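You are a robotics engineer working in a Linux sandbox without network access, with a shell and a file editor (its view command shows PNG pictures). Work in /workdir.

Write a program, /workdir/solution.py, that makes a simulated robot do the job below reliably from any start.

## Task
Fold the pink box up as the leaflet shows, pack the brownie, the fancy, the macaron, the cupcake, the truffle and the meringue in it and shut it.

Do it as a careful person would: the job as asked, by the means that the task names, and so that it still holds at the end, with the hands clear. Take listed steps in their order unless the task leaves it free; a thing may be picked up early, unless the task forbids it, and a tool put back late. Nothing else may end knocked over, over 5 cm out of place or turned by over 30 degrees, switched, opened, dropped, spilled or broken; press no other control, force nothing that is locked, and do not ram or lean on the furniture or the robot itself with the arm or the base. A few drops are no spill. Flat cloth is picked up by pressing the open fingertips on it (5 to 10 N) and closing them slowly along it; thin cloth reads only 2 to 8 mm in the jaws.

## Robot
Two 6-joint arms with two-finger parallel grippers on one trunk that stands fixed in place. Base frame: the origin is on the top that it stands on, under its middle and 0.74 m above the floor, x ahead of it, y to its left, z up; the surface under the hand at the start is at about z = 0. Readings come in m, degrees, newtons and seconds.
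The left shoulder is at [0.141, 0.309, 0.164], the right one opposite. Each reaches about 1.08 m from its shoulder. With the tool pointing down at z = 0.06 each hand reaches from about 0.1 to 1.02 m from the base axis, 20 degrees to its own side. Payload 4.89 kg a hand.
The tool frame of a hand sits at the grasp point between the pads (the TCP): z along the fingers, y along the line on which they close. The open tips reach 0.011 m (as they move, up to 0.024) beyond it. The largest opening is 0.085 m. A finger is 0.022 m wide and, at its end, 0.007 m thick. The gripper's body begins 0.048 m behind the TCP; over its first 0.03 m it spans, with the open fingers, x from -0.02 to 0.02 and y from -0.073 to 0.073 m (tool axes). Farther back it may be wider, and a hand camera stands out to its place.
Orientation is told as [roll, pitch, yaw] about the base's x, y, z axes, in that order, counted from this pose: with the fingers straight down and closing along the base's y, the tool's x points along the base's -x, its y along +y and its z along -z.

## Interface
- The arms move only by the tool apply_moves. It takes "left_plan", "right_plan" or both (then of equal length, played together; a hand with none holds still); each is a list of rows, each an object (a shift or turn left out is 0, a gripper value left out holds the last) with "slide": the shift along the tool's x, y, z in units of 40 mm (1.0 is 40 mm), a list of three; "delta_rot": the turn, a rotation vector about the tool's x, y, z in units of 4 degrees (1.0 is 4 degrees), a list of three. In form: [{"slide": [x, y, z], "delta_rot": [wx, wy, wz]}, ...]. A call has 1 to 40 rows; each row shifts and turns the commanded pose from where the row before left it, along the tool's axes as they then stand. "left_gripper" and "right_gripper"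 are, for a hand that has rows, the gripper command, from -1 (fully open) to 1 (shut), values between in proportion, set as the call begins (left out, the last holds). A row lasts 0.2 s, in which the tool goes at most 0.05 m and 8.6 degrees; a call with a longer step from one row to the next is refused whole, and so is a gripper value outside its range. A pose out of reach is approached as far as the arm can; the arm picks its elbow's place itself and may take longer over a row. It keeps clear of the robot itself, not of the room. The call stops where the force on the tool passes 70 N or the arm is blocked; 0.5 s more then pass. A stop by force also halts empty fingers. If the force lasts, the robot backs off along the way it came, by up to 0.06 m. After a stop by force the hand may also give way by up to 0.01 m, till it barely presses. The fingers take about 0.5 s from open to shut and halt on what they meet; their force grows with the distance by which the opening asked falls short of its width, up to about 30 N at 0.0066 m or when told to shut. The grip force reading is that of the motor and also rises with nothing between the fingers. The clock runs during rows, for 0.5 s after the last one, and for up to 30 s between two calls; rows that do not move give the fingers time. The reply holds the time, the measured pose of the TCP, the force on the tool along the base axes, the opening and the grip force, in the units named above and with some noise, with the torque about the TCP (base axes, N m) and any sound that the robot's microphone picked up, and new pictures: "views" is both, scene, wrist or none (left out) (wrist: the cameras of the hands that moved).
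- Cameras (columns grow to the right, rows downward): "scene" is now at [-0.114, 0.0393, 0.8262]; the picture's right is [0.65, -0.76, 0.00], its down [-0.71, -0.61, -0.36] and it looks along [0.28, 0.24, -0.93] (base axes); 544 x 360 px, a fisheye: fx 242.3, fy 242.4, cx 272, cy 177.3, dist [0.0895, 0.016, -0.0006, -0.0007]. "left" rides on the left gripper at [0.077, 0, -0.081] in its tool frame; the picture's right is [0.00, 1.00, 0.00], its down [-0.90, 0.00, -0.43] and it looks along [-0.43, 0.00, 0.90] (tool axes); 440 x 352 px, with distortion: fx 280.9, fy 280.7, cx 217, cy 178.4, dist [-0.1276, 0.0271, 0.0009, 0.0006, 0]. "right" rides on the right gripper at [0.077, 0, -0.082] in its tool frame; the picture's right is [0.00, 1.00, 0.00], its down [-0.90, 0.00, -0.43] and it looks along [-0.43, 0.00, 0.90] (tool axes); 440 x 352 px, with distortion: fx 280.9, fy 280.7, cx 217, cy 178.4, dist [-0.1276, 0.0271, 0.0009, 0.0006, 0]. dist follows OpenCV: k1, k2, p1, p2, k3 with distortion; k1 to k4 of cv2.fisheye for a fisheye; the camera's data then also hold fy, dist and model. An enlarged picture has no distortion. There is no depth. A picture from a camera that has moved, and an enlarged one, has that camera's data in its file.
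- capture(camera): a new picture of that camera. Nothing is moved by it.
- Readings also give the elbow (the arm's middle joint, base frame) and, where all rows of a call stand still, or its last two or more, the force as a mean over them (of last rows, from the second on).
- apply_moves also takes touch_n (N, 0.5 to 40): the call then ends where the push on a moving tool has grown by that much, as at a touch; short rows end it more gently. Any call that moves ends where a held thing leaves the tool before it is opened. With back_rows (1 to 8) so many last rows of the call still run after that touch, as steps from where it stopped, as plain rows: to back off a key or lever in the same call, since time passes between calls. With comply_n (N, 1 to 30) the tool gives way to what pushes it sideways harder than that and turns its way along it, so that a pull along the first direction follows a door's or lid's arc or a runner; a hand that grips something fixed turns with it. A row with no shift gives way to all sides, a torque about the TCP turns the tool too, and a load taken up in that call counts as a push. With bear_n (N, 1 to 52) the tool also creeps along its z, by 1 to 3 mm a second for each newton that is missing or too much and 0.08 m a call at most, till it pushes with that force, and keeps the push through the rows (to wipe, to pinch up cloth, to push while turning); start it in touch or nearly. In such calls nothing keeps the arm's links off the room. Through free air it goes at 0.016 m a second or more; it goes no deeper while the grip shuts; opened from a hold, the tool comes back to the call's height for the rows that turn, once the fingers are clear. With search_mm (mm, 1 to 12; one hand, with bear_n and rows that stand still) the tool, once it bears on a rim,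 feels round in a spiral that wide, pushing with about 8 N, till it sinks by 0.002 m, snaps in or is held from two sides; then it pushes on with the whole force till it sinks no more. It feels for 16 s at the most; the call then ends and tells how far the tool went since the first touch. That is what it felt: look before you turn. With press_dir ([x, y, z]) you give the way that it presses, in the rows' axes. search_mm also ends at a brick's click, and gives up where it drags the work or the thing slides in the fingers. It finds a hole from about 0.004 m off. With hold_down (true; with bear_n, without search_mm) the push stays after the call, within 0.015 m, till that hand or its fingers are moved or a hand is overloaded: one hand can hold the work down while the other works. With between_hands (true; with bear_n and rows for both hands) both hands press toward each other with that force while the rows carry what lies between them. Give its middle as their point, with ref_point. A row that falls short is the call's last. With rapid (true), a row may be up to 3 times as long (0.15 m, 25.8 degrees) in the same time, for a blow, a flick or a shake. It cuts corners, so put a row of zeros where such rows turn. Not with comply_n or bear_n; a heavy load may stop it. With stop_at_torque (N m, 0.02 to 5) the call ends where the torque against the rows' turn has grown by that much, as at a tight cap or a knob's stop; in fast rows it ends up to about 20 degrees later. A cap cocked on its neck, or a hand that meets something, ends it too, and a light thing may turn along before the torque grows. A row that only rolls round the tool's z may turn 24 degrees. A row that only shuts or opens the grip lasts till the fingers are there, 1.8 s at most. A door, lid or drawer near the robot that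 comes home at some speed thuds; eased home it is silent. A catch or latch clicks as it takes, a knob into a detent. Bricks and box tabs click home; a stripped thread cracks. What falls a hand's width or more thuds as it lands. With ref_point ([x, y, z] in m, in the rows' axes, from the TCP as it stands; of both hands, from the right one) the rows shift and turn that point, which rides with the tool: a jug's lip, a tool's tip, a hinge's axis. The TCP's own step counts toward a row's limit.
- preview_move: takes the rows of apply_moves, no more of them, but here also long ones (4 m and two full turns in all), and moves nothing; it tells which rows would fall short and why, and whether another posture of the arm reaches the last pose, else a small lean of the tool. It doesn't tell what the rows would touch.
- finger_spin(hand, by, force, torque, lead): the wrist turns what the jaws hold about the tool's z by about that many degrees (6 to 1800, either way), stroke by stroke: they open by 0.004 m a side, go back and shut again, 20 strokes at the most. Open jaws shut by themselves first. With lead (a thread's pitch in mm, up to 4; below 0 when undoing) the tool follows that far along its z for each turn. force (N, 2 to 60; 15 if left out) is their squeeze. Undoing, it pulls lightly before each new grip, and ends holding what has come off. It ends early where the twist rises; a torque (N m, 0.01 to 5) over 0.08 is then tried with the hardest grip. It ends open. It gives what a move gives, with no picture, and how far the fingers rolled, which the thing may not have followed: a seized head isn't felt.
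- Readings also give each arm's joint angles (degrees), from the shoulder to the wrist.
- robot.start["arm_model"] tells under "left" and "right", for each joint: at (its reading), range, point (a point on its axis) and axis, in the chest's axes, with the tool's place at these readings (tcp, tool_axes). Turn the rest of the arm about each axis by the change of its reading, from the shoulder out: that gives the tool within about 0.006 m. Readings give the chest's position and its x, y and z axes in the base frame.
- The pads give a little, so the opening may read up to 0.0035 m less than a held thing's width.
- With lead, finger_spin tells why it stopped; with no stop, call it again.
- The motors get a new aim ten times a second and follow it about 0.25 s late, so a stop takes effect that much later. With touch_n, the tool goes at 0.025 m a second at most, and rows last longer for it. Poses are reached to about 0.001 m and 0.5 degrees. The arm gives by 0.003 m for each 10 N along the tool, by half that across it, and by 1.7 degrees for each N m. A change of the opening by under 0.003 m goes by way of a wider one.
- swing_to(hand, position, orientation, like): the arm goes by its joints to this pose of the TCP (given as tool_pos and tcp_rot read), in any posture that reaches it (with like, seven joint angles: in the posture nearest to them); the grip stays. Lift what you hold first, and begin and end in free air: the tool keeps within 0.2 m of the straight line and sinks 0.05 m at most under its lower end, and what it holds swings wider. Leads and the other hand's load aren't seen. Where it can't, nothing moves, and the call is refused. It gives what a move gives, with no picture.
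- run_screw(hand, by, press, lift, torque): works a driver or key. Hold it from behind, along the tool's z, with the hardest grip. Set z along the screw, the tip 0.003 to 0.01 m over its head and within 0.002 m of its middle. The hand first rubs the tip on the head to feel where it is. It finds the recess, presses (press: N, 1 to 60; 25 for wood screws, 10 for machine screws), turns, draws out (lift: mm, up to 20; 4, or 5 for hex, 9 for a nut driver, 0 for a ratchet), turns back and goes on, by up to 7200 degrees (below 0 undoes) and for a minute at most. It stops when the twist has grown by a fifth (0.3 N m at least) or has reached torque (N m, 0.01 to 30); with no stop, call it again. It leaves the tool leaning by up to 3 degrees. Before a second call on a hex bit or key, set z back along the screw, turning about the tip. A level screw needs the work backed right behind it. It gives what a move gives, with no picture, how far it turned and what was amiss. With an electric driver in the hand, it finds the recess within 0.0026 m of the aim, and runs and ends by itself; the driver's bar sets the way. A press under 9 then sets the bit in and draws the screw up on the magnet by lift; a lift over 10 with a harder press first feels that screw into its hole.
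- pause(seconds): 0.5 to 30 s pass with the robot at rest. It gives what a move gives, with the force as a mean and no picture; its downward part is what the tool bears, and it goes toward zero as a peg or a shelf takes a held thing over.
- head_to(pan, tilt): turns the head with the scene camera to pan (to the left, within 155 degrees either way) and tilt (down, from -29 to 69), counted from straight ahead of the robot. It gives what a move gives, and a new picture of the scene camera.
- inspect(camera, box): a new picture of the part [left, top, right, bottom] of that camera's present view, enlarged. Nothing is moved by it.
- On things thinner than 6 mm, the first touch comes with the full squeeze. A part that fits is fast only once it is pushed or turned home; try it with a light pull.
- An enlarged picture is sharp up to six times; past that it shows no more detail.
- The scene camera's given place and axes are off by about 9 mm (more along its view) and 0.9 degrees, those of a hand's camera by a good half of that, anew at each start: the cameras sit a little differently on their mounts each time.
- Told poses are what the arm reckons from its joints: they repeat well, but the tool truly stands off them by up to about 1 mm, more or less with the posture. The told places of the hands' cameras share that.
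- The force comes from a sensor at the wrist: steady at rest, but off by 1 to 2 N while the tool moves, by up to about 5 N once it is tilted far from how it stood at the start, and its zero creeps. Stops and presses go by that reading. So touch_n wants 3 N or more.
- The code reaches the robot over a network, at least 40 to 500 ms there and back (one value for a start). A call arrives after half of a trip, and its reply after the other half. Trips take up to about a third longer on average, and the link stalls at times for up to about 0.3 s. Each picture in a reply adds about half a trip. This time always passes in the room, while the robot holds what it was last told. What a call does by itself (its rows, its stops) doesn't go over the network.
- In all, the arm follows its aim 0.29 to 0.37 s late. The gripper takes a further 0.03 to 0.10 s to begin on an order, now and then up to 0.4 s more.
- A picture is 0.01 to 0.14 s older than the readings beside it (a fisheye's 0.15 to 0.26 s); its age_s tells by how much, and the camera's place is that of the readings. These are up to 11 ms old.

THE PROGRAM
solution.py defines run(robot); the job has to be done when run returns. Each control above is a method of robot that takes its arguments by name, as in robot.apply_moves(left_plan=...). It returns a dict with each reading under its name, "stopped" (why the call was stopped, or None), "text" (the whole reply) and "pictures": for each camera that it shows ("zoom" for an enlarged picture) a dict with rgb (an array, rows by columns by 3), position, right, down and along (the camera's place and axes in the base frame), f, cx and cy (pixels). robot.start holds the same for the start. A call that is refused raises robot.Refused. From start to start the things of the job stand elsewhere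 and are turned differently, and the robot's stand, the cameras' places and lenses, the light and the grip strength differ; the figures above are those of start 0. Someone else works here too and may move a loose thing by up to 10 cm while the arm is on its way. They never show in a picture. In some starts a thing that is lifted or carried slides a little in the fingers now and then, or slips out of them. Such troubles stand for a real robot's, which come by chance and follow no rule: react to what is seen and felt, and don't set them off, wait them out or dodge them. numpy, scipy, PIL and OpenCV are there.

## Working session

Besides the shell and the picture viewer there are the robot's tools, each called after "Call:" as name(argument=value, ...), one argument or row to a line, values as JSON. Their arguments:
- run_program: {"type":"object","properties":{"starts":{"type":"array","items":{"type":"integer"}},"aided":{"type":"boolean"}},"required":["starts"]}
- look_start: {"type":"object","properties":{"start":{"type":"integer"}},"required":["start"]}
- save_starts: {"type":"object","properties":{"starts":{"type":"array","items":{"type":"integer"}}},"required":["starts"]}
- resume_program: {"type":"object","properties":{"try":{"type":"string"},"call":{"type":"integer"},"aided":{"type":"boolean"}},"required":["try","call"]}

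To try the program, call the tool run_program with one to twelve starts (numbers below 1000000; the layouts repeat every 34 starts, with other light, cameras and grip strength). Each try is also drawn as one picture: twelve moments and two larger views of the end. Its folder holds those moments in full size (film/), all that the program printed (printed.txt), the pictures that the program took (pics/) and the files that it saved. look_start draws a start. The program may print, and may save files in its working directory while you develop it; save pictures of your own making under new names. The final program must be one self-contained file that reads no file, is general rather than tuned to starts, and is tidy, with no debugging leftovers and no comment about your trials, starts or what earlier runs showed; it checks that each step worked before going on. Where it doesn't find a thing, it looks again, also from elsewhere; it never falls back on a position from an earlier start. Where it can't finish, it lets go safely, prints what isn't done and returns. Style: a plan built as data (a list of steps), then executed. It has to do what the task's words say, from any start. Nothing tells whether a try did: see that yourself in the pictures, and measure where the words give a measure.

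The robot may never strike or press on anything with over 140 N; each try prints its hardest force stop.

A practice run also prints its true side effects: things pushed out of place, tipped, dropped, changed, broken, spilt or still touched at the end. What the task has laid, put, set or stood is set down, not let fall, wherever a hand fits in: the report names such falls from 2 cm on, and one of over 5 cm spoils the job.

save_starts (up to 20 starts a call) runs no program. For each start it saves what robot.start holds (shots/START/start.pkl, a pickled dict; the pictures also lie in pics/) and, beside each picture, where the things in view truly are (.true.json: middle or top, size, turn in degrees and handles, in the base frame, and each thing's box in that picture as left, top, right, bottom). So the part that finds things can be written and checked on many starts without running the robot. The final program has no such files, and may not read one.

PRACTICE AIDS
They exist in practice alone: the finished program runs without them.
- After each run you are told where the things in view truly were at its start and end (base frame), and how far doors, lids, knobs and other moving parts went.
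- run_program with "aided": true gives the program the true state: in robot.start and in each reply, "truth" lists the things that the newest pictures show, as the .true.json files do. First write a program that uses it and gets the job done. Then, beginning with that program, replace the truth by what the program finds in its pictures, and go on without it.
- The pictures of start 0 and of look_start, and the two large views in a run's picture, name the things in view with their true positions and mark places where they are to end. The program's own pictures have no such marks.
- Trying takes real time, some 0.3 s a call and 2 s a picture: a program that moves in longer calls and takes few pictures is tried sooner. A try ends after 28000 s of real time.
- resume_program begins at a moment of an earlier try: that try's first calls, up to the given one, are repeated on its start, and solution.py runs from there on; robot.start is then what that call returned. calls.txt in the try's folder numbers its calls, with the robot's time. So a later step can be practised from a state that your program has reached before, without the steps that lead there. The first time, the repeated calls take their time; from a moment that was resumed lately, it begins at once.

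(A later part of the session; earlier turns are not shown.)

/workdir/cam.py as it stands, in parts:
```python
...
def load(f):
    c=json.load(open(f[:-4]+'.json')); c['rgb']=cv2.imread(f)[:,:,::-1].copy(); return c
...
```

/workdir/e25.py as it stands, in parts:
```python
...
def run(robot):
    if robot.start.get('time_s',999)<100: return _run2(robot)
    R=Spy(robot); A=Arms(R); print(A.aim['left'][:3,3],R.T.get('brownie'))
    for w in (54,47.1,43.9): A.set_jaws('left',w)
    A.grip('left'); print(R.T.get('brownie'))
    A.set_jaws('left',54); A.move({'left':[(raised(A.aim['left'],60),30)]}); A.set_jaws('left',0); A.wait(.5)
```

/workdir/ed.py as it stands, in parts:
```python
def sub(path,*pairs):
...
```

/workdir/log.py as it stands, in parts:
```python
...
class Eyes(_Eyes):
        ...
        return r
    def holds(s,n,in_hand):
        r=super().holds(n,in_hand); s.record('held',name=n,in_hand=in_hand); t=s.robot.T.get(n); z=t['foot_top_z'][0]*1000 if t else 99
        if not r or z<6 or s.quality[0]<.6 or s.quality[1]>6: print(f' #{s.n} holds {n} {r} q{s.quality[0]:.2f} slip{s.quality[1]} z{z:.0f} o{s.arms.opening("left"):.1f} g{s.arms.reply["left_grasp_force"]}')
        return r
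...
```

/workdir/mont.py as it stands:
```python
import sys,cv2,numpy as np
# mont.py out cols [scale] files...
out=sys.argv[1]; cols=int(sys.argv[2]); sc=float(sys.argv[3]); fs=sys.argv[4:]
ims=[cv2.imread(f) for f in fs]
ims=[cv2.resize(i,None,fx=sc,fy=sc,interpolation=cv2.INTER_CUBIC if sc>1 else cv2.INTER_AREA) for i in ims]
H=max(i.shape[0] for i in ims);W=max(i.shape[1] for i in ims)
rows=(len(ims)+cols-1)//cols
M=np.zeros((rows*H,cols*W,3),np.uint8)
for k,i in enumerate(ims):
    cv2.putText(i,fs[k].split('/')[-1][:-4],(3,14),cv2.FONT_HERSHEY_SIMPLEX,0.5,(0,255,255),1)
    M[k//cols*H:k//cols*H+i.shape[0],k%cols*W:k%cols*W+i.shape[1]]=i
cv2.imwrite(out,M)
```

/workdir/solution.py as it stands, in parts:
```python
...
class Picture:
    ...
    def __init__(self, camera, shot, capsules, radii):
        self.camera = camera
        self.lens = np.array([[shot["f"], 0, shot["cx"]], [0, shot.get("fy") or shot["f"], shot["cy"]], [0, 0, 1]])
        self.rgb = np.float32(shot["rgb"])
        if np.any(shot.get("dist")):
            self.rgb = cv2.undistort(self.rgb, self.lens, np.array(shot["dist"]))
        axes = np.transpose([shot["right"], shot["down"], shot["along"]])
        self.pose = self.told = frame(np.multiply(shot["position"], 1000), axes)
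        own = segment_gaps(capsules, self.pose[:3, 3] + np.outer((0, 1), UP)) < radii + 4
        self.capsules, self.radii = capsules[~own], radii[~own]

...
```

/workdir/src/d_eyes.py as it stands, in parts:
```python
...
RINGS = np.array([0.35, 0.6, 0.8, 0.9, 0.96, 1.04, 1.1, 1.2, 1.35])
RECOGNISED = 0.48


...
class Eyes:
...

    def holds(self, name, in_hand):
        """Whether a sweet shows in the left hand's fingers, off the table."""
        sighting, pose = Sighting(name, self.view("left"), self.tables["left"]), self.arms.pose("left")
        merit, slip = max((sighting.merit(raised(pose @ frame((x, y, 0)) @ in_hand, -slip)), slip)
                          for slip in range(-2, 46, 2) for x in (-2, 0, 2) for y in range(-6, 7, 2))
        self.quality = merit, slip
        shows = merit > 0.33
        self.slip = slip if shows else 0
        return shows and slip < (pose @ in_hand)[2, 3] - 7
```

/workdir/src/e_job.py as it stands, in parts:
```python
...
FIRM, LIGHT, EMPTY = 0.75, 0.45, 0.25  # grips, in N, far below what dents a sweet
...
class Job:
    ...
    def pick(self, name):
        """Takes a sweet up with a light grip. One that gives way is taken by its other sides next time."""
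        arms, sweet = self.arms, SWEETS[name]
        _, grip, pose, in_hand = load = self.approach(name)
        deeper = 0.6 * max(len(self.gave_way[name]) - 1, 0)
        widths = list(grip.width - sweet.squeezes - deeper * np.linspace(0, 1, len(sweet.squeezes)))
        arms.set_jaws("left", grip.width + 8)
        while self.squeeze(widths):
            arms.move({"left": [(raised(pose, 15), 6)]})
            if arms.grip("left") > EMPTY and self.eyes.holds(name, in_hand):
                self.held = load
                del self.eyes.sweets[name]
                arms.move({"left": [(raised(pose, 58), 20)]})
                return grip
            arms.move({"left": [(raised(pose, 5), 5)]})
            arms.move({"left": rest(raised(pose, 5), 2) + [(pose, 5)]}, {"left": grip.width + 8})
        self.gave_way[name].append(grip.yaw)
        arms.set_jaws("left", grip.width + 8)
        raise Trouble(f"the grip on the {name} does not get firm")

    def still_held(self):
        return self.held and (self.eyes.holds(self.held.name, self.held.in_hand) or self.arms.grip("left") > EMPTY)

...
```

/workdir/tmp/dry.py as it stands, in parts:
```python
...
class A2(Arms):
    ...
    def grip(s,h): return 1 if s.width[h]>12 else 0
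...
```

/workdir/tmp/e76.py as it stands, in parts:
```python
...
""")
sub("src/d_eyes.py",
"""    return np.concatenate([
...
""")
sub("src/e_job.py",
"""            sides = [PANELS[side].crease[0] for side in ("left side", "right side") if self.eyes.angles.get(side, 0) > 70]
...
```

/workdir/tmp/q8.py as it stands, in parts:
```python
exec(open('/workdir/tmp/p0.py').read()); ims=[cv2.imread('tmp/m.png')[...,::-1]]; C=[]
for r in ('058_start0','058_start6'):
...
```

```bash
cd /workdir && python3 - <<'E'
from ed import sub
sub("src/d_eyes.py","RECOGNISED = 0.48\n","LIKELY, RECOGNISED, CERTAIN = 0.33, 0.48, 0.8  # merits of a sighting\n")
sub("src/d_eyes.py","def holds(self, name, in_hand):","def holds(self, name, in_hand, least):")
sub("src/d_eyes.py","""        shows = merit > 0.33
        self.slip = slip if shows else 0
        return shows and slip <""","""        self.slip = slip if merit > LIKELY else 0
        return merit > least and slip <""")
sub("src/e_job.py","and self.eyes.holds(name, in_hand):","and self.eyes.holds(name, in_hand, LIKELY):")
sub("src/e_job.py","""        return self.held and (self.eyes.holds(self.held.name, self.held.in_hand) or self.arms.grip("left") > EMPTY)""",
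"""        return self.held and (self.eyes.holds(self.held.name, self.held.in_hand, CERTAIN)
                              or self.arms.grip("left") > EMPTY)""")
sub("log.py","def holds(s,n,in_hand):\n        r=super().holds(n,in_hand)","def holds(s,n,in_hand,least):\n        r=super().holds(n,in_hand,least)")
E
./mk.sh && python3 tmp/lint.py | grep -v "unused local"; awk 'length>120' solution.py; export OMP_NUM_THREADS=1; timeout 200 python3 tmp/dry.py 28 | grep -v "^   " | tail -9; grep -n "truth\|pickle\|open(" solution.py; sed -n '/    def move(/,/def set_jaws/p' solution.py; cp -r src tmp/src089; python3 -c "
print([(n,n%34) for n in range(126,150)])"
```

```text
built
unused globals ['run', 'p']
unused methods/attrs ['__init__']
unknown []
fold the lid flap [29. 45. 84. 29. 39.] 105 1s
pack the brownie [ 31.  51. 227.  91.  67.] 146 2s
pack the fancy [ 29.  40. 196.  91.  40.] 190 2s
pack the macaron [ 29.  33. 194.  84.  39.] 137 1s
pack the cupcake [ 31.  42. 219.  74.  87.] 132 3s
pack the truffle [ 29.  74. 222.  43.  87.] 129 4s
pack the meringue [ 32.  87. 227.  81.  96.] 123 1s
shut the lid [ 68.  91. 193.  42.  12.] 160 0s
take the hands away [ 38.  91. 211.  63.  93.] 18 0s
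    def move(self, paths, widths=None, go_on=lambda: True, patience=4, **options):
        """Runs the paths.

        The robot stops where it feels a thing leave the tool, but so it does where a light grip
        only loses its force. go_on() then tells whether to run the rest.
        """
        poses = self.in_rows(paths)
        self.width.update(widths or {})
        grips = {h + "_gripper": float(np.clip(1 - 2 * w / WIDEST, -1, 1)) for h, w in (widths or {}).items()}
        for first in range(0, max(map(len, poses.values())) - 1, 40):
            part = {h: poses[h][first:first + 41] for h in paths}
            self.note(self.robot.apply_moves(**self.plans(part), **grips, **options))
            cut = self.reply["stopped"] or "out of reach" * ("out of reach" in self.reply["text"])
            self.aim.update({h: self.pose(h) if cut else part[h][-1] for h in paths})
            slack = re.search(r"(?:row (\d+).*)?left the tool", cut)
            if slack and patience:
                remaining = {h: [(p, FAST) for p in poses[h][first + int(slack[1] or 1):]] for h in paths}
                return self.move(remaining, widths, go_on, patience - 1, **options) if go_on() else None
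            if cut:
                raise Trouble(f"a move was cut short: {cut}")

    def set_jaws(self, hand, width):
[(126, 24), (127, 25), (128, 26), (129, 27), (130, 28), (131, 29), (132, 30), (133, 31), (134, 32), (135, 33), (136, 0), (137, 1), (138, 2), (139, 3), (140, 4), (141, 5), (142, 6), (143, 7), (144, 8), (145, 9), (146, 10), (147, 11), (148, 12), (149, 13)]
```

Call:
run_program(
  starts=[126,127,128,129,130,131,132,133,134,135,136,137],
)

```text
start 126: the program ran to its end; ended at 963 s after 803 calls; force stops 0; side effects: none; picture: runs/089_start126/film.png
truly, at the start (base frame, m): pink box middle [0.058, -0.162, 0.001], turned 177.0 degrees; brownie middle [0.266, 0.258, 0.011], turned -40.0 degrees; pink box inside top [0.058, -0.163, 0.002], turned 177.0 degrees; fancy middle [0.121, 0.258, 0.012], turned 15.0 degrees; macaron middle [0.034, 0.156, 0.012], turned -107.0 degrees; cupcake middle [0.54, 0.26, 0.018], turned -10.0 degrees; truffle middle [0.33, 0.54, 0.013], turned 11.0 degrees; meringue middle [0.328, 0.165, 0.016], turned -11.0 degrees; leaflet middle [0.41, -0.137, 0.133], turned -86.0 degrees; plug middle [0.25, 0.44, 0.014], turned -168.0 degrees; pink box left front ear middle [0.19, -0.062, 0.001], turned to -0.0 degrees (shut 90.0, open 0.0); pink box left side middle [0.185, -0.168, 0.001], turned to 0.0 degrees (shut 90.0, open 0.0)
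truly, at the end (base frame, m): plug middle [0.25, 0.44, 0.014], turned -168.0 degrees; pink box back wall middle [0.028, -0.195, 0.027], turned to 87.7 degrees (shut 90.0, open 0.0); pink box right back ear middle [0.031, -0.122, 0.027], turned to 89.5 degrees (shut 90.0, open 0.0); pink box lid middle [0.103, -0.196, 0.053], turned to 92.5 degrees (shut 90.0, open 0.0); pink box left lid wing middle [0.106, -0.292, 0.032], turned to 91.8 degrees (shut 90.0, open 0.0)
truly, parts that move: pink box left front ear turns from 90 (shut) to 0 (open) degrees: -0 at the start, -73.5 to 158.3 on the way, 90 at the end; pink box left side turns from 90 (shut) to 0 (open) degrees: 0 at the start, 0 to 161.9 on the way, 90.2 at the end; pink box right back ear turns from 90 (shut) to 0 (open) degrees: 0 at the start, -80.9 to 158.3 on the way, 89.5 at the end; pink box right side turns from 90 (shut) to 0 (open) degrees: 0 at the start, 0 to 163.8 on the way, 90.1 at the end; pink box right lid wing turns from 90 (shut) to 0 (open) degrees: 0 at the start, 0 to 160 on the way, 92.4 at the end; pink box right front ear turns from 90 (shut) to 0 (open) degrees: -0 at the start, -78.8 to 157.7 on the way, 89.6 at the end; pink box back wall turns from 90 (shut) to 0 (open) degrees: -0 at the start, -0.3 to 90.5 on the way, 87.7 at the end; pink box lid turns from 90 (shut) to 0 (open) degrees: 0 at the start, 0 to 92.5 on the way, 92.5 at the end
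The box is folded, packed and shut.

start 127: the program ran to its end; ended at 1089 s after 824 calls; force stops 1, the hardest at 70 N; side effects: none; picture: runs/089_start127/film.png
truly, at the start (base frame, m): pink box middle [0.123, -0.195, 0.001], turned -179.0 degrees; brownie middle [0.15, 0.136, 0.011], turned 82.0 degrees; pink box inside top [0.123, -0.196, 0.002], turned -179.0 degrees; fancy middle [0.083, 0.145, 0.012], turned -126.0 degrees; macaron middle [0.48, 0.012, 0.012], turned 140.0 degrees; cupcake middle [0.45, 0.289, 0.018], turned 4.0 degrees; truffle middle [0.547, 0.232, 0.013], turned 65.0 degrees; meringue middle [0.477, 0.381, 0.016], turned 75.0 degrees; leaflet middle [0.41, -0.31, 0.133], turned -92.0 degrees; pink box left front ear middle [0.247, -0.086, 0.001], turned to -0.0 degrees (shut 90.0, open 0.0); pink box left side middle [0.25, -0.192, 0.001], turned to 0.0 degrees (shut 90.0, open 0.0); plug middle [0.25, 0.34, 0.014], turned -168.0 degrees
truly, at the end (base frame, m): plug middle [0.25, 0.34, 0.014], turned -168.0 degrees; pink box back wall middle [0.028, -0.195, 0.027], turned to 87.7 degrees (shut 90.0, open 0.0); pink box right back ear middle [0.031, -0.122, 0.027], turned to 89.5 degrees (shut 90.0, open 0.0); pink box lid middle [0.103, -0.195, 0.052], turned to 93.1 degrees (shut 90.0, open 0.0); pink box left lid wing middle [0.106, -0.292, 0.031], turned to 92.5 degrees (shut 90.0, open 0.0)
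truly, parts that move: pink box left front ear turns from 90 (shut) to 0 (open) degrees: -0 at the start, -81.1 to 158.5 on the way, 90.1 at the end; pink box left side turns from 90 (shut) to 0 (open) degrees: 0 at the start, 0 to 164.7 on the way, 90.3 at the end; pink box right side turns from 90 (shut) to 0 (open) degrees: 0 at the start, 0 to 163.7 on the way, 90.1 at the end; pink box right front ear turns from 90 (shut) to 0 (open) degrees: -0 at the start, -78.7 to 157.9 on the way, 89.6 at the end; pink box right back ear turns from 90 (shut) to 0 (open) degrees: 0 at the start, -80.7 to 158 on the way, 89.5 at the end; pink box right lid wing turns from 90 (shut) to 0 (open) degrees: 0 at the start, 0 to 161.4 on the way, 93.7 at the end; pink box inner wall turns from 90 (shut) to 0 (open) degrees: -0 at the start, -0 to 105.8 on the way, 92.3 at the end; pink box wall top turns from 90 (shut) to 0 (open) degrees: -0 at the start, -0.2 to 101.9 on the way, 86.9 at the end
Could not fold the left side: a move was cut short: stopped in row 4 (right hand): the force on the tool passed its limit at 70 N (the readings are from after the stop); the commanded pose is now the measured one.
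The box is folded, packed and shut.

start 128: the program ran to its end; ended at 974 s after 785 calls; force stops 0; side effects: none; picture: runs/089_start128/film.png
truly, at the start (base frame, m): pink box middle [0.051, -0.193, 0.001], turned -166.0 degrees; brownie middle [0.214, 0.069, 0.011], turned -74.0 degrees; pink box inside top [0.051, -0.194, 0.002], turned -166.0 degrees; fancy middle [0.197, 0.14, 0.012], turned -49.0 degrees; macaron middle [0.391, 0.416, 0.012], turned -135.0 degrees; cupcake middle [0.568, 0.27, 0.018], turned 174.0 degrees; truffle middle [0.516, 0.41, 0.013], turned -108.0 degrees; meringue middle [0.548, 0.159, 0.016], turned -103.0 degrees; leaflet middle [0.488, -0.275, 0.133], turned -94.0 degrees; pink box left front ear middle [0.149, -0.06, 0.001], turned to -0.0 degrees (shut 90.0, open 0.0); pink box left side middle [0.175, -0.163, 0.001], turned to 0.0 degrees (shut 90.0, open 0.0)
truly, at the end (base frame, m): plug middle [0.25, 0.34, 0.014], turned -168.0 degrees; pink box back wall middle [0.027, -0.196, 0.027], turned to 87.7 degrees (shut 90.0, open 0.0); pink box right back ear middle [0.03, -0.123, 0.027], turned to 89.5 degrees (shut 90.0, open 0.0); pink box lid middle [0.102, -0.196, 0.053], turned to 92.4 degrees (shut 90.0, open 0.0); pink box left lid wing middle [0.106, -0.292, 0.032], turned to 92.6 degrees (shut 90.0, open 0.0)
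truly, parts that move: pink box left front ear turns from 90 (shut) to 0 (open) degrees: -0 at the start, -75.9 to 158.2 on the way, 90.2 at the end; pink box left side turns from 90 (shut) to 0 (open) degrees: 0 at the start, 0 to 162.8 on the way, 90 at the end; pink box right side turns from 90 (shut) to 0 (open) degrees: 0 at the start, 0 to 163.5 on the way, 90 at the end; pink box right front ear turns from 90 (shut) to 0 (open) degrees: -0 at the start, -78.2 to 157.8 on the way, 89.6 at the end; pink box right back ear turns from 90 (shut) to 0 (open) degrees: 0 at the start, -80.1 to 158.2 on the way, 89.5 at the end; pink box right lid wing turns from 90 (shut) to 0 (open) degrees: 0 at the start, 0 to 161.8 on the way, 93.6 at the end; pink box front wall turns from 90 (shut) to 0 (open) degrees: -0 at the start, -2.2 to 90.5 on the way, 89.5 at the end; pink box back wall turns from 90 (shut) to 0 (open) degrees: -0 at the start, -0.4 to 90.5 on the way, 87.7 at the end
The box is folded, packed and shut.

start 129: the program ran to its end; ended at 1101 s after 801 calls; force stops 0; side effects: none; picture: runs/089_start129/film.png
truly, at the start (base frame, m): pink box middle [0.19, -0.215, 0.001], turned 160.0 degrees; brownie middle [0.091, 0.204, 0.011], turned 93.0 degrees; pink box inside top [0.19, -0.216, 0.002], turned 160.0 degrees; fancy middle [0.135, 0.117, 0.012], turned -31.0 degrees; macaron middle [0.363, 0.132, 0.012], turned -116.0 degrees; cupcake middle [0.476, 0.209, 0.018], turned 118.0 degrees; truffle middle [0.569, 0.231, 0.013], turned -9.0 degrees; meringue middle [0.288, 0.182, 0.016], turned -166.0 degrees; leaflet middle [0.489, -0.25, 0.133], turned -89.0 degrees; pink box left front ear middle [0.345, -0.157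, 0.001], turned to -0.0 degrees (shut 90.0, open 0.0); plug middle [0.25, 0.34, 0.014], turned -168.0 degrees; pink box left side middle [0.31, -0.258, 0.001], turned to 0.0 degrees (shut 90.0, open 0.0); pink box inner wall middle [0.245, -0.062, 0.001], turned to -0.0 degrees (shut 90.0, open 0.0); pink box wall top middle [0.235, -0.089, 0.001], turned to -0.0 degrees (shut 90.0, open 0.0); pink box front wall middle [0.226, -0.115, 0.001], turned to -0.0 degrees (shut 90.0, open 0.0)
truly, at the end (base frame, m): pink box middle [0.108, -0.195, 0.001], turned 90.0 degrees; plug middle [0.25, 0.34, 0.014], turned -168.0 degrees; pink box left back ear middle [0.031, -0.269, 0.027], turned to 89.5 degrees (shut 90.0, open 0.0); pink box back wall middle [0.027, -0.195, 0.027], turned to 87.7 degrees (shut 90.0, open 0.0); pink box right back ear middle [0.031, -0.122, 0.027], turned to 89.5 degrees (shut 90.0, open 0.0); pink box lid middle [0.103, -0.195, 0.053], turned to 92.4 degrees (shut 90.0, open 0.0); pink box left lid wing middle [0.106, -0.292, 0.032], turned to 92.0 degrees (shut 90.0, open 0.0)
truly, parts that move: pink box left front ear turns from 90 (shut) to 0 (open) degrees: -0 at the start, -76.1 to 158.4 on the way, 90.1 at the end; pink box left side turns from 90 (shut) to 0 (open) degrees: 0 at the start, 0 to 162.8 on the way, 89.6 at the end; pink box inner wall turns from 90 (shut) to 0 (open) degrees: -0 at the start, -0 to 95.3 on the way, 89.4 at the end; pink box wall top turns from 90 (shut) to 0 (open) degrees: -0 at the start, -0.6 to 101.9 on the way, 89.8 at the end; pink box front wall turns from 90 (shut) to 0 (open) degrees: -0 at the start, -2.2 to 90.5 on the way, 89.5 at the end; pink box right lid wing turns from 90 (shut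) to 0 (open) degrees: 0 at the start, 0 to 161.4 on the way, 93.8 at the end; pink box right back ear turns from 90 (shut) to 0 (open) degrees: 0 at the start, -80.5 to 158.3 on the way, 89.5 at the end; pink box right side turns from 90 (shut) to 0 (open) degrees: 0 at the start, 0 to 163.6 on the way, 89.5 at the end
The box is folded, packed and shut.

start 130: the program ran to its end; ended at 1092 s after 835 calls; force stops 0; side effects: none; picture: runs/089_start130/film.png
truly, at the start (base frame, m): pink box middle [0.107, 0.198, 0.001], turned -175.0 degrees; pink box inside top [0.107, 0.197, 0.002], turned -175.0 degrees; cupcake middle [0.494, 0.446, 0.018], turned -173.0 degrees; meringue middle [0.363, 0.641, 0.016], turned -108.0 degrees; leaflet middle [0.393, 0.143, 0.133], turned -90.0 degrees; pink box left back ear middle [0.242, 0.105, 0.001], turned to 0.0 degrees (shut 90.0, open 0.0); pink box left lid wing middle [0.243, -0.001, 0.001], turned to 0.0 degrees (shut 90.0, open 0.0); plug middle [0.25, 0.64, 0.014], turned -168.0 degrees; pink box left side middle [0.233, 0.21, 0.001], turned to 0.0 degrees (shut 90.0, open 0.0); pink box left front ear middle [0.223, 0.316, 0.001], turned to -0.0 degrees (shut 90.0, open 0.0)
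truly, at the end (base frame, m): leaflet middle [0.393, 0.143, 0.133], turned -90.0 degrees; pink box back wall middle [0.025, -0.194, 0.027], turned to 87.7 degrees (shut 90.0, open 0.0); pink box right back ear middle [0.028, -0.121, 0.027], turned to 89.5 degrees (shut 90.0, open 0.0); pink box lid middle [0.101, -0.194, 0.053], turned to 92.6 degrees (shut 90.0, open 0.0); pink box left lid wing middle [0.104, -0.291, 0.032], turned to 93.0 degrees (shut 90.0, open 0.0); pink box left side middle [0.106, -0.295, 0.027], turned to 90.2 degrees (shut 90.0, open 0.0)
truly, parts that move: pink box left back ear turns from 90 (shut) to 0 (open) degrees: 0 at the start, -80.3 to 158.5 on the way, 89.5 at the end; pink box left lid wing turns from 90 (shut) to 0 (open) degrees: 0 at the start, 0 to 161.1 on the way, 93 at the end; pink box left side turns from 90 (shut) to 0 (open) degrees: 0 at the start, 0 to 163.6 on the way, 90.2 at the end; pink box left front ear turns from 90 (shut) to 0 (open) degrees: -0 at the start, -78.2 to 158.3 on the way, 89.6 at the end; pink box front wall turns from 90 (shut) to 0 (open) degrees: -0 at the start, -2 to 90.5 on the way, 89.5 at the end; pink box wall top turns from 90 (shut) to 0 (open) degrees: -0 at the start, -0.7 to 101.9 on the way, 88.6 at the end; pink box inner wall turns from 90 (shut) to 0 (open) degrees: -0 at the start, -0 to 98.5 on the way, 90.6 at the end; pink box back wall turns from 90 (shut) to 0 (open) degrees: -0 at the start, -0.4 to 90.5 on the way, 87.7 at the end
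The box is folded, packed and shut.

start 131: the program ran to its end; ended at 1107 s after 828 calls; force stops 0; side effects: none; picture: runs/089_start131/film.png
truly, at the start (base frame, m): pink box middle [0.011, -0.207, 0.001], turned 153.0 degrees; brownie middle [0.253, 0.27, 0.011], turned -41.0 degrees; pink box inside top [0.01, -0.208, 0.002], turned 153.0 degrees; fancy middle [0.185, 0.181, 0.012], turned 32.0 degrees; macaron middle [0.454, 0.049, 0.012], turned -143.0 degrees; cupcake middle [0.528, 0.293, 0.018], turned -162.0 degrees; truffle middle [0.317, 0.385, 0.013], turned 5.0 degrees; meringue middle [0.31, 0.176, 0.016], turned 134.0 degrees; leaflet middle [0.373, -0.289, 0.133], turned -108.0 degrees; pink box left front ear middle [0.172, -0.169, 0.001], turned to -0.0 degrees (shut 90.0, open 0.0)
truly, at the end (base frame, m): plug middle [0.2, 0.39, 0.014], turned -168.0 degrees; pink box left back ear middle [0.029, -0.268, 0.027], turned to 90.3 degrees (shut 90.0, open 0.0); pink box back wall middle [0.025, -0.195, 0.027], turned to 87.8 degrees (shut 90.0, open 0.0); pink box right back ear middle [0.029, -0.121, 0.027], turned to 90.3 degrees (shut 90.0, open 0.0); pink box lid middle [0.1, -0.194, 0.051], turned to 93.4 degrees (shut 90.0, open 0.0); pink box left lid wing middle [0.104, -0.291, 0.031], turned to 91.9 degrees (shut 90.0, open 0.0); pink box left side middle [0.106, -0.295, 0.027], turned to 90.2 degrees (shut 90.0, open 0.0)
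truly, parts that move: pink box left front ear turns from 90 (shut) to 0 (open) degrees: -0 at the start, -78.8 to 158.2 on the way, 90 at the end; pink box right back ear turns from 90 (shut) to 0 (open) degrees: 0 at the start, -79 to 158.5 on the way, 90.3 at the end; pink box right lid wing turns from 90 (shut) to 0 (open) degrees: 0 at the start, 0 to 160.6 on the way, 93.3 at the end; pink box right side turns from 90 (shut) to 0 (open) degrees: 0 at the start, 0 to 163.2 on the way, 90.1 at the end; pink box lid turns from 90 (shut) to 0 (open) degrees: -0 at the start, -0 to 93.4 on the way, 93.4 at the end; pink box back wall turns from 90 (shut) to 0 (open) degrees: -0 at the start, -2.7 to 90.5 on the way, 87.8 at the end; pink box lid flap turns from 90 (shut) to 0 (open) degrees: 0 at the start, 0 to 110.6 on the way, 86.5 at the end; pink box right front ear turns from 90 (shut) to 0 (open) degrees: -0 at the start, -77.3 to 157.9 on the way, 89.6 at the end
The box is folded, packed and shut.

start 132: the program ran to its end; ended at 1190 s after 793 calls; force stops 0; side effects: none; picture: runs/089_start132/film.png
truly, at the start (base frame, m): pink box middle [0.132, -0.147, 0.001], turned -179.0 degrees; brownie middle [0.256, 0.091, 0.011], turned 13.0 degrees; pink box inside top [0.132, -0.149, 0.002], turned -179.0 degrees; fancy middle [0.254, 0.255, 0.012], turned 122.0 degrees; macaron middle [0.484, 0.108, 0.012], turned 45.0 degrees; cupcake middle [0.452, 0.408, 0.018], turned 147.0 degrees; truffle middle [0.535, 0.31, 0.013], turned 8.0 degrees; meringue middle [0.551, 0.214, 0.016], turned 152.0 degrees; leaflet middle [0.432, -0.232, 0.133], turned -94.0 degrees; plug middle [0.25, 0.34, 0.014], turned -168.0 degrees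; pink box left side middle [0.259, -0.144, 0.001], turned to 0.0 degrees (shut 90.0, open 0.0); pink box left front ear middle [0.256, -0.038, 0.001], turned to -0.0 degrees (shut 90.0, open 0.0)
truly, at the end (base frame, m): plug middle [0.25, 0.34, 0.014], turned -168.0 degrees; pink box back wall middle [0.03, -0.195, 0.027], turned to 87.8 degrees (shut 90.0, open 0.0); pink box right back ear middle [0.033, -0.122, 0.026], turned to 90.4 degrees (shut 90.0, open 0.0); pink box lid middle [0.105, -0.195, 0.052], turned to 92.6 degrees (shut 90.0, open 0.0); pink box left lid wing middle [0.108, -0.291, 0.032], turned to 93.4 degrees (shut 90.0, open 0.0)
truly, parts that move: pink box left side turns from 90 (shut) to 0 (open) degrees: 0 at the start, 0 to 163 on the way, 90.2 at the end; pink box left front ear turns from 90 (shut) to 0 (open) degrees: -0 at the start, -76.6 to 158.2 on the way, 90.9 at the end; pink box right back ear turns from 90 (shut) to 0 (open) degrees: 0 at the start, -80.9 to 158 on the way, 90.4 at the end; pink box right side turns from 90 (shut) to 0 (open) degrees: 0 at the start, 0 to 163.8 on the way, 90.6 at the end; pink box right front ear turns from 90 (shut) to 0 (open) degrees: -0 at the start, -78.9 to 157.5 on the way, 89.6 at the end; pink box right lid wing turns from 90 (shut) to 0 (open) degrees: 0 at the start, 0 to 162.3 on the way, 94.4 at the end; pink box inner wall turns from 90 (shut) to 0 (open) degrees: -0 at the start, -0 to 101.5 on the way, 89.1 at the end; pink box wall top turns from 90 (shut) to 0 (open) degrees: -0 at the start, -0.6 to 101.5 on the way, 90.1 at the end
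The box is folded, packed and shut.

start 133: the program ran to its end; ended at 1105 s after 780 calls; force stops 0; side effects: none; picture: runs/089_start133/film.png
truly, at the start (base frame, m): pink box middle [0.151, -0.176, 0.001], turned -177.0 degrees; brownie middle [0.403, 0.389, 0.011], turned 118.0 degrees; pink box inside top [0.151, -0.177, 0.002], turned -177.0 degrees; fancy middle [0.17, 0.079, 0.012], turned -171.0 degrees; macaron middle [0.335, 0.269, 0.012], turned -30.0 degrees; cupcake middle [0.558, 0.18, 0.018], turned -158.0 degrees; truffle middle [0.409, 0.061, 0.013], turned 108.0 degrees; meringue middle [0.371, 0.164, 0.016], turned -119.0 degrees; leaflet middle [0.426, -0.205, 0.133], turned -85.0 degrees; plug middle [0.25, 0.34, 0.014], turned -168.0 degrees; pink box left front ear middle [0.273, -0.064, 0.001], turned to -0.0 degrees (shut 90.0, open 0.0); pink box left side middle [0.278, -0.17, 0.001], turned to 0.0 degrees (shut 90.0, open 0.0)
truly, at the end (base frame, m): plug middle [0.25, 0.34, 0.014], turned -168.0 degrees; pink box back wall middle [0.029, -0.196, 0.027], turned to 87.8 degrees (shut 90.0, open 0.0); pink box right back ear middle [0.033, -0.122, 0.027], turned to 90.5 degrees (shut 90.0, open 0.0); pink box lid middle [0.104, -0.196, 0.052], turned to 93.1 degrees (shut 90.0, open 0.0); pink box left lid wing middle [0.107, -0.292, 0.031], turned to 92.7 degrees (shut 90.0, open 0.0)
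truly, parts that move: pink box left front ear turns from 90 (shut) to 0 (open) degrees: -0 at the start, -76.5 to 157.9 on the way, 90.5 at the end; pink box left side turns from 90 (shut) to 0 (open) degrees: 0 at the start, 0 to 163 on the way, 90.2 at the end; pink box right back ear turns from 90 (shut) to 0 (open) degrees: 0 at the start, -80.3 to 158.6 on the way, 90.5 at the end; pink box right side turns from 90 (shut) to 0 (open) degrees: 0 at the start, 0 to 163.6 on the way, 90.1 at the end; pink box right front ear turns from 90 (shut) to 0 (open) degrees: -0 at the start, -78.3 to 157.7 on the way, 89.6 at the end; pink box right lid wing turns from 90 (shut) to 0 (open) degrees: 0 at the start, 0 to 161.2 on the way, 93.7 at the end; pink box wall top turns from 90 (shut) to 0 (open) degrees: -0 at the start, -0.6 to 99.6 on the way, 89.2 at the end; pink box inner wall turns from 90 (shut) to 0 (open) degrees: -0 at the start, -0 to 98.9 on the way, 90 at the end
The box is folded, packed and shut.

start 134: the program ran to its end; ended at 1091 s after 826 calls; force stops 0; side effects: none; picture: runs/089_start134/film.png
truly, at the start (base frame, m): pink box middle [0.15, -0.233, 0.001], turned 168.0 degrees; brownie middle [0.37, 0.298, 0.011], turned -24.0 degrees; pink box inside top [0.15, -0.234, 0.002], turned 168.0 degrees; fancy middle [0.128, 0.257, 0.012], turned 4.0 degrees; macaron middle [0.051, 0.151, 0.012], turned -88.0 degrees; cupcake middle [0.58, 0.395, 0.018], turned -152.0 degrees; truffle middle [0.239, 0.233, 0.013], turned -46.0 degrees; meringue middle [0.505, 0.102, 0.016], turned 176.0 degrees; leaflet middle [0.487, -0.159, 0.133], turned -83.0 degrees; plug middle [0.25, 0.34, 0.014], turned -168.0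 degrees; pink box left front ear middle [0.297, -0.156, 0.001], turned to -0.0 degrees (shut 90.0, open 0.0)
truly, at the end (base frame, m): plug middle [0.25, 0.34, 0.014], turned -168.0 degrees; pink box left back ear middle [0.029, -0.268, 0.027], turned to 89.5 degrees (shut 90.0, open 0.0); pink box back wall middle [0.025, -0.195, 0.027], turned to 87.7 degrees (shut 90.0, open 0.0); pink box right back ear middle [0.029, -0.121, 0.027], turned to 89.5 degrees (shut 90.0, open 0.0); pink box lid middle [0.101, -0.195, 0.053], turned to 92.5 degrees (shut 90.0, open 0.0); pink box left lid wing middle [0.104, -0.291, 0.032], turned to 93.8 degrees (shut 90.0, open 0.0)
truly, parts that move: pink box left front ear turns from 90 (shut) to 0 (open) degrees: -0 at the start, -76.1 to 158.8 on the way, 90 at the end; pink box right side turns from 90 (shut) to 0 (open) degrees: 0 at the start, 0 to 163.7 on the way, 90.1 at the end; pink box right lid wing turns from 90 (shut) to 0 (open) degrees: 0 at the start, 0 to 161.4 on the way, 93 at the end; pink box right back ear turns from 90 (shut) to 0 (open) degrees: 0 at the start, -80.7 to 158.3 on the way, 89.5 at the end; pink box wall top turns from 90 (shut) to 0 (open) degrees: -0 at the start, -0.6 to 102 on the way, 88.2 at the end; pink box inner wall turns from 90 (shut) to 0 (open) degrees: -0 at the start, -0 to 104.6 on the way, 91 at the end; pink box front wall turns from 90 (shut) to 0 (open) degrees: -0 at the start, -2.2 to 90.5 on the way, 89.5 at the end; pink box left side turns from 90 (shut) to 0 (open) degrees: 0 at the start, 0 to 162.9 on the way, 90.2 at the end
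Could not pack the cupcake: the grip on the cupcake does not get firm.
The box is folded, packed and shut.

start 135: the program ran to its end; ended at 1194 s after 857 calls; force stops 0; side effects: none; picture: runs/089_start135/film.png
truly, at the start (base frame, m): pink box middle [0.074, -0.235, 0.001], turned 141.0 degrees; brownie middle [0.446, 0.124, 0.011], turned -106.0 degrees; pink box inside top [0.073, -0.236, 0.002], turned 141.0 degrees; macaron middle [0.376, 0.098, 0.012], turned -150.0 degrees; cupcake middle [0.314, 0.009, 0.018], turned 32.0 degrees; truffle middle [0.487, 0.302, 0.013], turned -36.0 degrees; meringue middle [0.508, 0.164, 0.016], turned 6.0 degrees; leaflet middle [0.44, -0.283, 0.133], turned -80.0 degrees; plug middle [0.25, 0.34, 0.014], turned -168.0 degrees; pink box left front ear middle [0.239, -0.233, 0.001], turned to -0.0 degrees (shut 90.0, open 0.0)
truly, at the end (base frame, m): plug middle [0.25, 0.34, 0.014], turned -168.0 degrees; pink box left back ear middle [0.031, -0.268, 0.027], turned to 90.4 degrees (shut 90.0, open 0.0); pink box back wall middle [0.028, -0.195, 0.027], turned to 87.8 degrees (shut 90.0, open 0.0); pink box right back ear middle [0.032, -0.122, 0.026], turned to 90.5 degrees (shut 90.0, open 0.0); pink box lid middle [0.103, -0.195, 0.052], turned to 93.2 degrees (shut 90.0, open 0.0); pink box left lid wing middle [0.106, -0.291, 0.031], turned to 93.2 degrees (shut 90.0, open 0.0)
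truly, parts that move: pink box left front ear turns from 90 (shut) to 0 (open) degrees: -0 at the start, -80.3 to 158.2 on the way, 90.1 at the end; pink box right lid wing turns from 90 (shut) to 0 (open) degrees: 0 at the start, 0 to 161.5 on the way, 93.9 at the end; pink box right back ear turns from 90 (shut) to 0 (open) degrees: 0 at the start, -80.7 to 158 on the way, 90.5 at the end; pink box lid turns from 90 (shut) to 0 (open) degrees: -0 at the start, -0 to 93.2 on the way, 93.2 at the end; pink box right side turns from 90 (shut) to 0 (open) degrees: 0 at the start, 0 to 163.7 on the way, 90.7 at the end; pink box lid flap turns from 90 (shut) to 0 (open) degrees: 0 at the start, 0 to 111.3 on the way, 86.7 at the end; pink box back wall turns from 90 (shut) to 0 (open) degrees: -0 at the start, -0.6 to 90.5 on the way, 87.8 at the end; pink box inner wall turns from 90 (shut) to 0 (open) degrees: -0 at the start, -0 to 97.7 on the way, 88.9 at the end
Could not fold the left side: a move was cut short: out of reach.
Could not fold the left side: a move was cut short: out of reach.
The box is folded, packed and shut.

start 136: the program ran to its end; ended at 1023 s after 862 calls; force stops 0; side effects: none; picture: runs/089_start136/film.png
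truly, at the start (base frame, m): pink box middle [0.028, -0.153, 0.001], turned 171.0 degrees; brownie middle [0.132, 0.234, 0.011], turned 96.0 degrees; pink box inside top [0.028, -0.154, 0.002], turned 171.0 degrees; fancy middle [0.0, 0.118, 0.012], turned 76.0 degrees; macaron middle [-0.007, 0.282, 0.012], turned 158.0 degrees; cupcake middle [0.516, 0.293, 0.018], turned 25.0 degrees; truffle middle [0.435, 0.337, 0.013], turned -91.0 degrees; meringue middle [0.117, 0.109, 0.016], turned 134.0 degrees; leaflet middle [0.391, -0.153, 0.133], turned -83.0 degrees; pink box left front ear middle [0.169, -0.067, 0.001], turned to -0.0 degrees (shut 90.0, open 0.0)
truly, at the end (base frame, m): plug middle [0.2, 0.39, 0.014], turned -168.0 degrees; pink box left back ear middle [0.032, -0.269, 0.027], turned to 89.5 degrees (shut 90.0, open 0.0); pink box back wall middle [0.028, -0.196, 0.027], turned to 87.7 degrees (shut 90.0, open 0.0); pink box right back ear middle [0.031, -0.123, 0.027], turned to 89.5 degrees (shut 90.0, open 0.0); pink box lid middle [0.103, -0.196, 0.053], turned to 92.0 degrees (shut 90.0, open 0.0); pink box left lid wing middle [0.107, -0.293, 0.033], turned to 91.5 degrees (shut 90.0, open 0.0)
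truly, parts that move: pink box left front ear turns from 90 (shut) to 0 (open) degrees: -0 at the start, -76.1 to 158 on the way, 90.3 at the end; pink box right back ear turns from 90 (shut) to 0 (open) degrees: 0 at the start, -79 to 158.3 on the way, 89.5 at the end; pink box right lid wing turns from 90 (shut) to 0 (open) degrees: 0 at the start, 0 to 159.6 on the way, 92.3 at the end; pink box right side turns from 90 (shut) to 0 (open) degrees: 0 at the start, 0 to 163.2 on the way, 89.4 at the end; pink box back wall turns from 90 (shut) to 0 (open) degrees: -0 at the start, -0.4 to 90.5 on the way, 87.7 at the end; pink box lid turns from 90 (shut) to 0 (open) degrees: 0 at the start, 0 to 92 on the way, 92 at the end; pink box lid flap turns from 90 (shut) to 0 (open) degrees: 0 at the start, 0 to 108.6 on the way, 87.8 at the end; pink box right front ear turns from 90 (shut) to 0 (open) degrees: -0 at the start, -77.3 to 157.7 on the way, 89.6 at the end
The box is folded, packed and shut.

start 137: the program ran to its end; ended at 1198 s after 797 calls; force stops 0; side effects: none; picture: runs/089_start137/film.png
truly, at the start (base frame, m): pink box middle [0.087, -0.188, 0.001], turned 142.0 degrees; brownie middle [0.273, 0.003, 0.011], turned 0.0 degrees; pink box inside top [0.087, -0.189, 0.002], turned 142.0 degrees; fancy middle [0.224, 0.186, 0.012], turned -25.0 degrees; macaron middle [0.438, 0.157, 0.012], turned -136.0 degrees; cupcake middle [0.524, 0.252, 0.018], turned -9.0 degrees; truffle middle [0.555, 0.369, 0.013], turned -21.0 degrees; meringue middle [0.217, 0.278, 0.016], turned 19.0 degrees; plug middle [0.25, 0.39, 0.014], turned -168.0 degrees; leaflet middle [0.429, -0.22, 0.133], turned -85.0 degrees
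truly, at the end (base frame, m): plug middle [0.25, 0.39, 0.014], turned -168.0 degrees; pink box left back ear middle [0.031, -0.267, 0.027], turned to 89.5 degrees (shut 90.0, open 0.0); pink box back wall middle [0.028, -0.194, 0.027], turned to 87.7 degrees (shut 90.0, open 0.0); pink box right back ear middle [0.031, -0.121, 0.027], turned to 89.5 degrees (shut 90.0, open 0.0); pink box lid middle [0.103, -0.194, 0.052], turned to 92.9 degrees (shut 90.0, open 0.0); pink box left lid wing middle [0.106, -0.291, 0.032], turned to 92.3 degrees (shut 90.0, open 0.0)
truly, parts that move: pink box right lid wing turns from 90 (shut) to 0 (open) degrees: 0 at the start, 0 to 161.2 on the way, 93.8 at the end; pink box right back ear turns from 90 (shut) to 0 (open) degrees: 0 at the start, -81.1 to 158.6 on the way, 89.5 at the end; pink box lid flap turns from 90 (shut) to 0 (open) degrees: 0 at the start, 0 to 108.8 on the way, 87 at the end; pink box lid turns from 90 (shut) to 0 (open) degrees: -0 at the start, -0.1 to 92.9 on the way, 92.9 at the end; pink box back wall turns from 90 (shut) to 0 (open) degrees: -0 at the start, -0.4 to 90.5 on the way, 87.7 at the end; pink box right side turns from 90 (shut) to 0 (open) degrees: 0 at the start, 0 to 163.8 on the way, 90.1 at the end; pink box left front ear turns from 90 (shut) to 0 (open) degrees: -0 at the start, -77.6 to 158.6 on the way, 90.1 at the end; pink box inner wall turns from 90 (shut) to 0 (open) degrees: -0 at the start, -0 to 106 on the way, 91.2 at the end
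The box is folded, packed and shut.
```

```bash
cd /workdir; cp solution.py tmp/solution089.py; cat > tmp/endcheck.py <<'E'
import json,glob,sys,numpy as np,cv2
tiles=[]
for r in sorted(glob.glob(f'runs/{sys.argv[1]}_start*')):
    Z=sorted(glob.glob(r+'/pics/*_zoom.json'),key=lambda f:int(f.split('/')[-1].split('_')[0])); pair=[]
    for f in Z[-2:]:
        d=json.load(open(f)); im=cv2.imread(f[:-4]+'png')
        g=np.stack(np.meshgrid(np.linspace(-65,-325,250),np.linspace(225,-5,220)),-1); P=np.dstack([g[...,1],g[...,0],np.full(g.shape[:2],30)])/1000-d['position']
        L=P@np.transpose([d['right'],d['down'],d['along']]); pair.append(cv2.remap(im,np.float32(L[...,:2]/L[...,2:]*d['f']+(d['cx'],d['cy'])),None,1))
    F=sorted(glob.glob(r+'/pics/*_left.json'),key=lambda f:int(f.split('/')[-1].split('_')[0]))
    a=cv2.resize(cv2.imread(F[-2][:-4]+'png'),(275,220)); cv2.putText(a,r[-3:],(3,16),0,.6,(0,255,255),2); tiles.append(np.hstack([a,pair[1]]))
cv2.imwrite('tmp/m.png',np.vstack([np.hstack(tiles[i:i+3]) for i in range(0,12,3)]))
E
python3 tmp/endcheck.py 089
```

```text
(no output)
```

View /workdir/tmp/m.png

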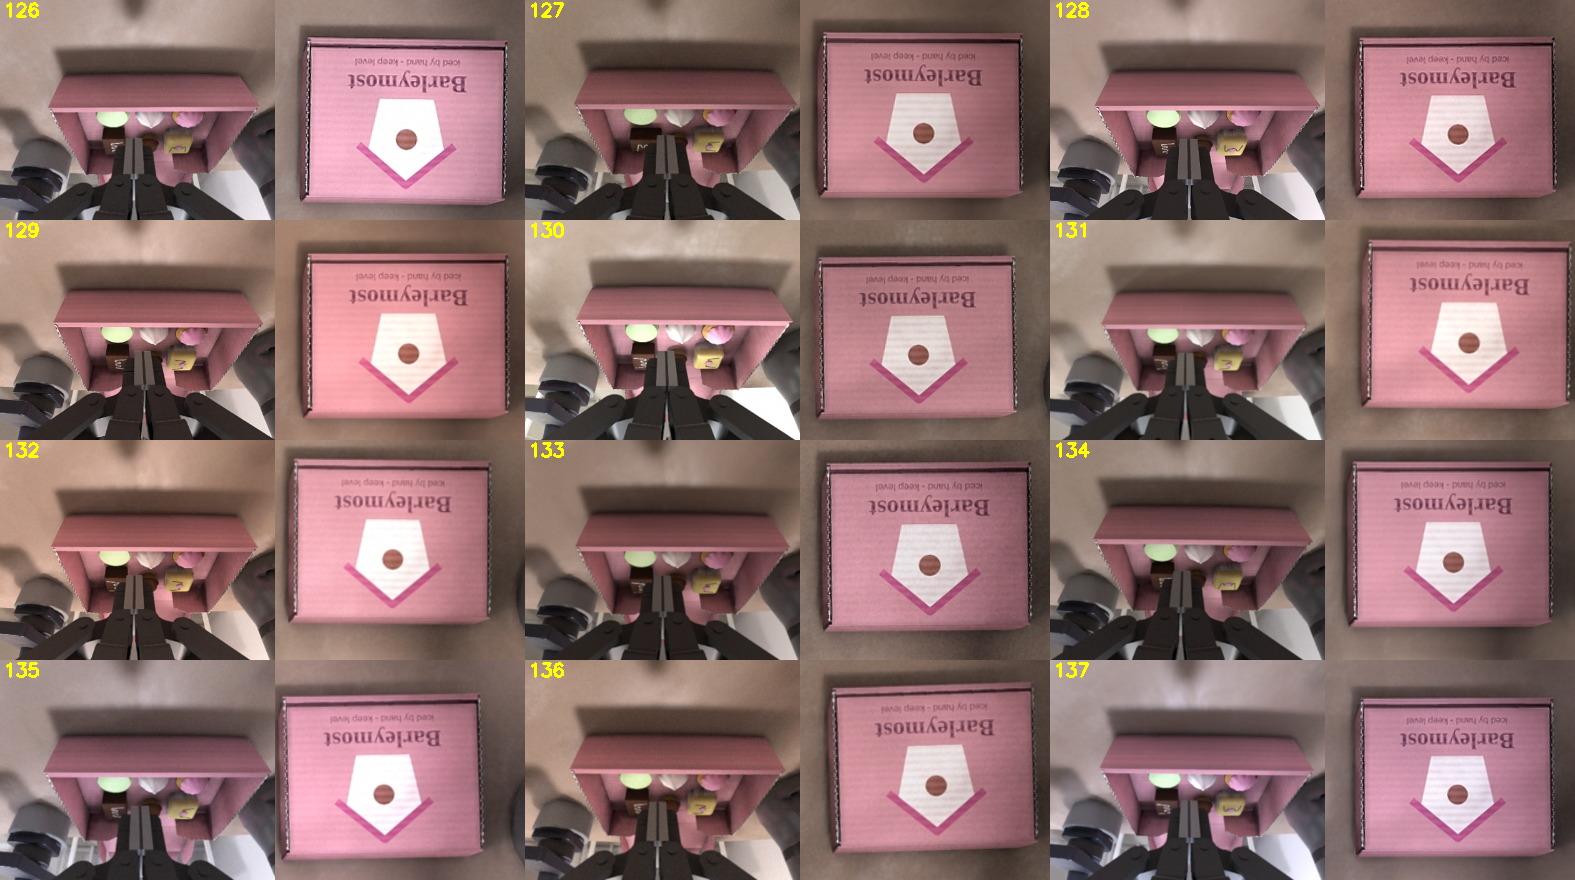

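```bash
cd /workdir && python3 - <<'E'
import glob,subprocess
fs=[sorted(glob.glob(r+'/pics/*_left.png'),key=lambda f:int(f.split('/')[-1].split('_')[0]))[-7] for r in sorted(glob.glob('runs/089_start*'))]
subprocess.run(['python3','mont.py','tmp/m.png','6','0.55']+fs)
E
for s in 127 135; do awk '$1>42 && $1<105 {printf "%s:%s:%s ", $1,$2,substr($4,1,4)}' runs/089_start$s/calls.txt; echo; python3 - <<E
import json,glob,numpy as np
np.set_printoptions(precision=2,suppress=True)
for f in sorted(glob.glob('runs/089_start$s/pics/*t.json')):
    n=int(f.split('/')[-1][:3])
    if 40<n<100:
        d=json.load(open(f)); R=np.transpose([d['right'],d['down'],d['along']])@np.array([[0,1,0],[-.902,0,-.432],[-.432,0,.902]]); print(f.split('/')[-1][:-5],(np.array(d['position'])*1000-R@(77,0,-81)).round(),'x',R[:,0],'z',R[:,2])
E
done
```

```text
43:74.7:insp 44:75.4:insp 45:75.6:insp 46:78.3:prev 47:82.2:appl 48:82.4:insp 49:83.7:paus 50:83.8:capt 51:85.7:appl 52:88.3:appl 53:88.5:insp 54:89.8:paus 55:90.0:capt 56:90.4:prev 57:94.2:appl 58:94.4:insp 59:95.6:paus 60:95.8:capt 61:97.0:paus 62:97.2:capt 63:97.5:prev 64:99.1:appl 65:100.8:appl 66:102.3:appl 67:103.1:prev 68:108.9:appl 69:109.1:insp 70:109.3:insp 71:111.5:insp 72:112.4:prev 73:119.7:appl 74:119.9:insp 75:121.2:paus 76:121.3:capt 77:122.6:paus 78:122.8:capt 79:123.1:prev 80:124.7:appl 81:133.2:appl 82:137.7:appl 83:142.4:paus 84:144.3:appl 85:145.6:appl 86:145.7:insp 87:147.0:paus 88:147.1:capt 89:148.4:paus 90:148.6:capt 91:150.4:prev 92:155.1:appl 93:155.3:insp 94:156.6:paus 95:156.7:capt 96:158.3:appl 97:158.4:insp 98:159.7:paus 99:159.8:capt 100:161.5:appl 101:161.7:insp 102:162.9:paus 103:163.1:capt 104:164.7:appl 
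044_right [ 235. -222.  154.] x [1.   0.01 0.  ] z [ 0.  0. -1.]
050_right [202. -43.  99.] x [-0.02  1.    0.  ] z [-0.  0. -1.]
062_right [246. -83.  92.] x [-1.   -0.03  0.  ] z [-0.  0. -1.]
068_right [207. -88.  92.] x [-1.   -0.01  0.  ] z [-0.  0. -1.]
074_left [ 255. -193.   99.] x [-1.   -0.03  0.  ] z [-0.  0. -1.]
076_right [   5. -199.   93.] x [-0.87 -0.03 -0.49] z [ 0.49  0.02 -0.87]
093_left [ 256. -194.   99.] x [-1.   -0.03 -0.  ] z [ 0. -0. -1.]
095_right [  19. -199.   92.] x [-0.71 -0.02 -0.71] z [ 0.71  0.02 -0.71]
43:77.8:insp 44:78.6:insp 45:79.0:insp 46:82.0:prev 47:88.2:appl 48:88.4:insp 49:89.8:paus 50:90.1:capt 51:91.9:appl 52:96.2:appl 53:96.5:insp 54:97.8:paus 55:98.0:capt 56:99.3:prev 57:102.7:appl 58:103.0:insp 59:104.3:paus 60:104.6:capt 61:105.8:appl 62:107.3:appl 63:108.4:appl 64:109.5:prev 65:116.4:appl 66:116.6:insp 67:116.9:insp 68:119.1:insp 69:120.1:prev 70:127.1:appl 71:127.4:insp 72:128.7:paus 73:129.0:capt 74:130.2:appl 75:131.9:appl 76:133.0:appl 77:134.1:prev 78:141.4:appl 79:141.6:insp 80:142.0:insp 81:144.2:insp 82:145.2:prev 83:151.7:appl 84:152.0:insp 85:153.4:paus 86:153.6:capt 87:155.5:appl 88:158.8:appl 89:159.1:insp 90:160.4:paus 91:160.7:capt 92:161.2:prev 93:165.1:appl 94:165.3:insp 95:166.7:paus 96:166.9:capt 97:168.3:paus 98:168.5:capt 99:168.8:prev 100:170.5:appl 101:179.1:appl 102:183.6:appl 103:188.4:paus 104:190.2:appl 
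044_right [ 220. -269.  154.] x [ 0.79 -0.61  0.  ] z [ 0. -0. -1.]
050_right [ 228. -161.   99.] x [0.61 0.79 0.  ] z [ 0.  0. -1.]
062_left [ 239. -233.   92.] x [-0.77  0.63  0.  ] z [-0.  0. -1.]
068_left [207. -88.  92.] x [-1.    0.01  0.  ] z [-0. -0. -1.]
074_left [ 147. -321.   92.] x [0.3  0.95 0.  ] z [ 0. -0. -1.]
090_left [ 149. -322.   95.] x [ 0.3   0.95 -0.  ] z [-0. -0. -1.]
```

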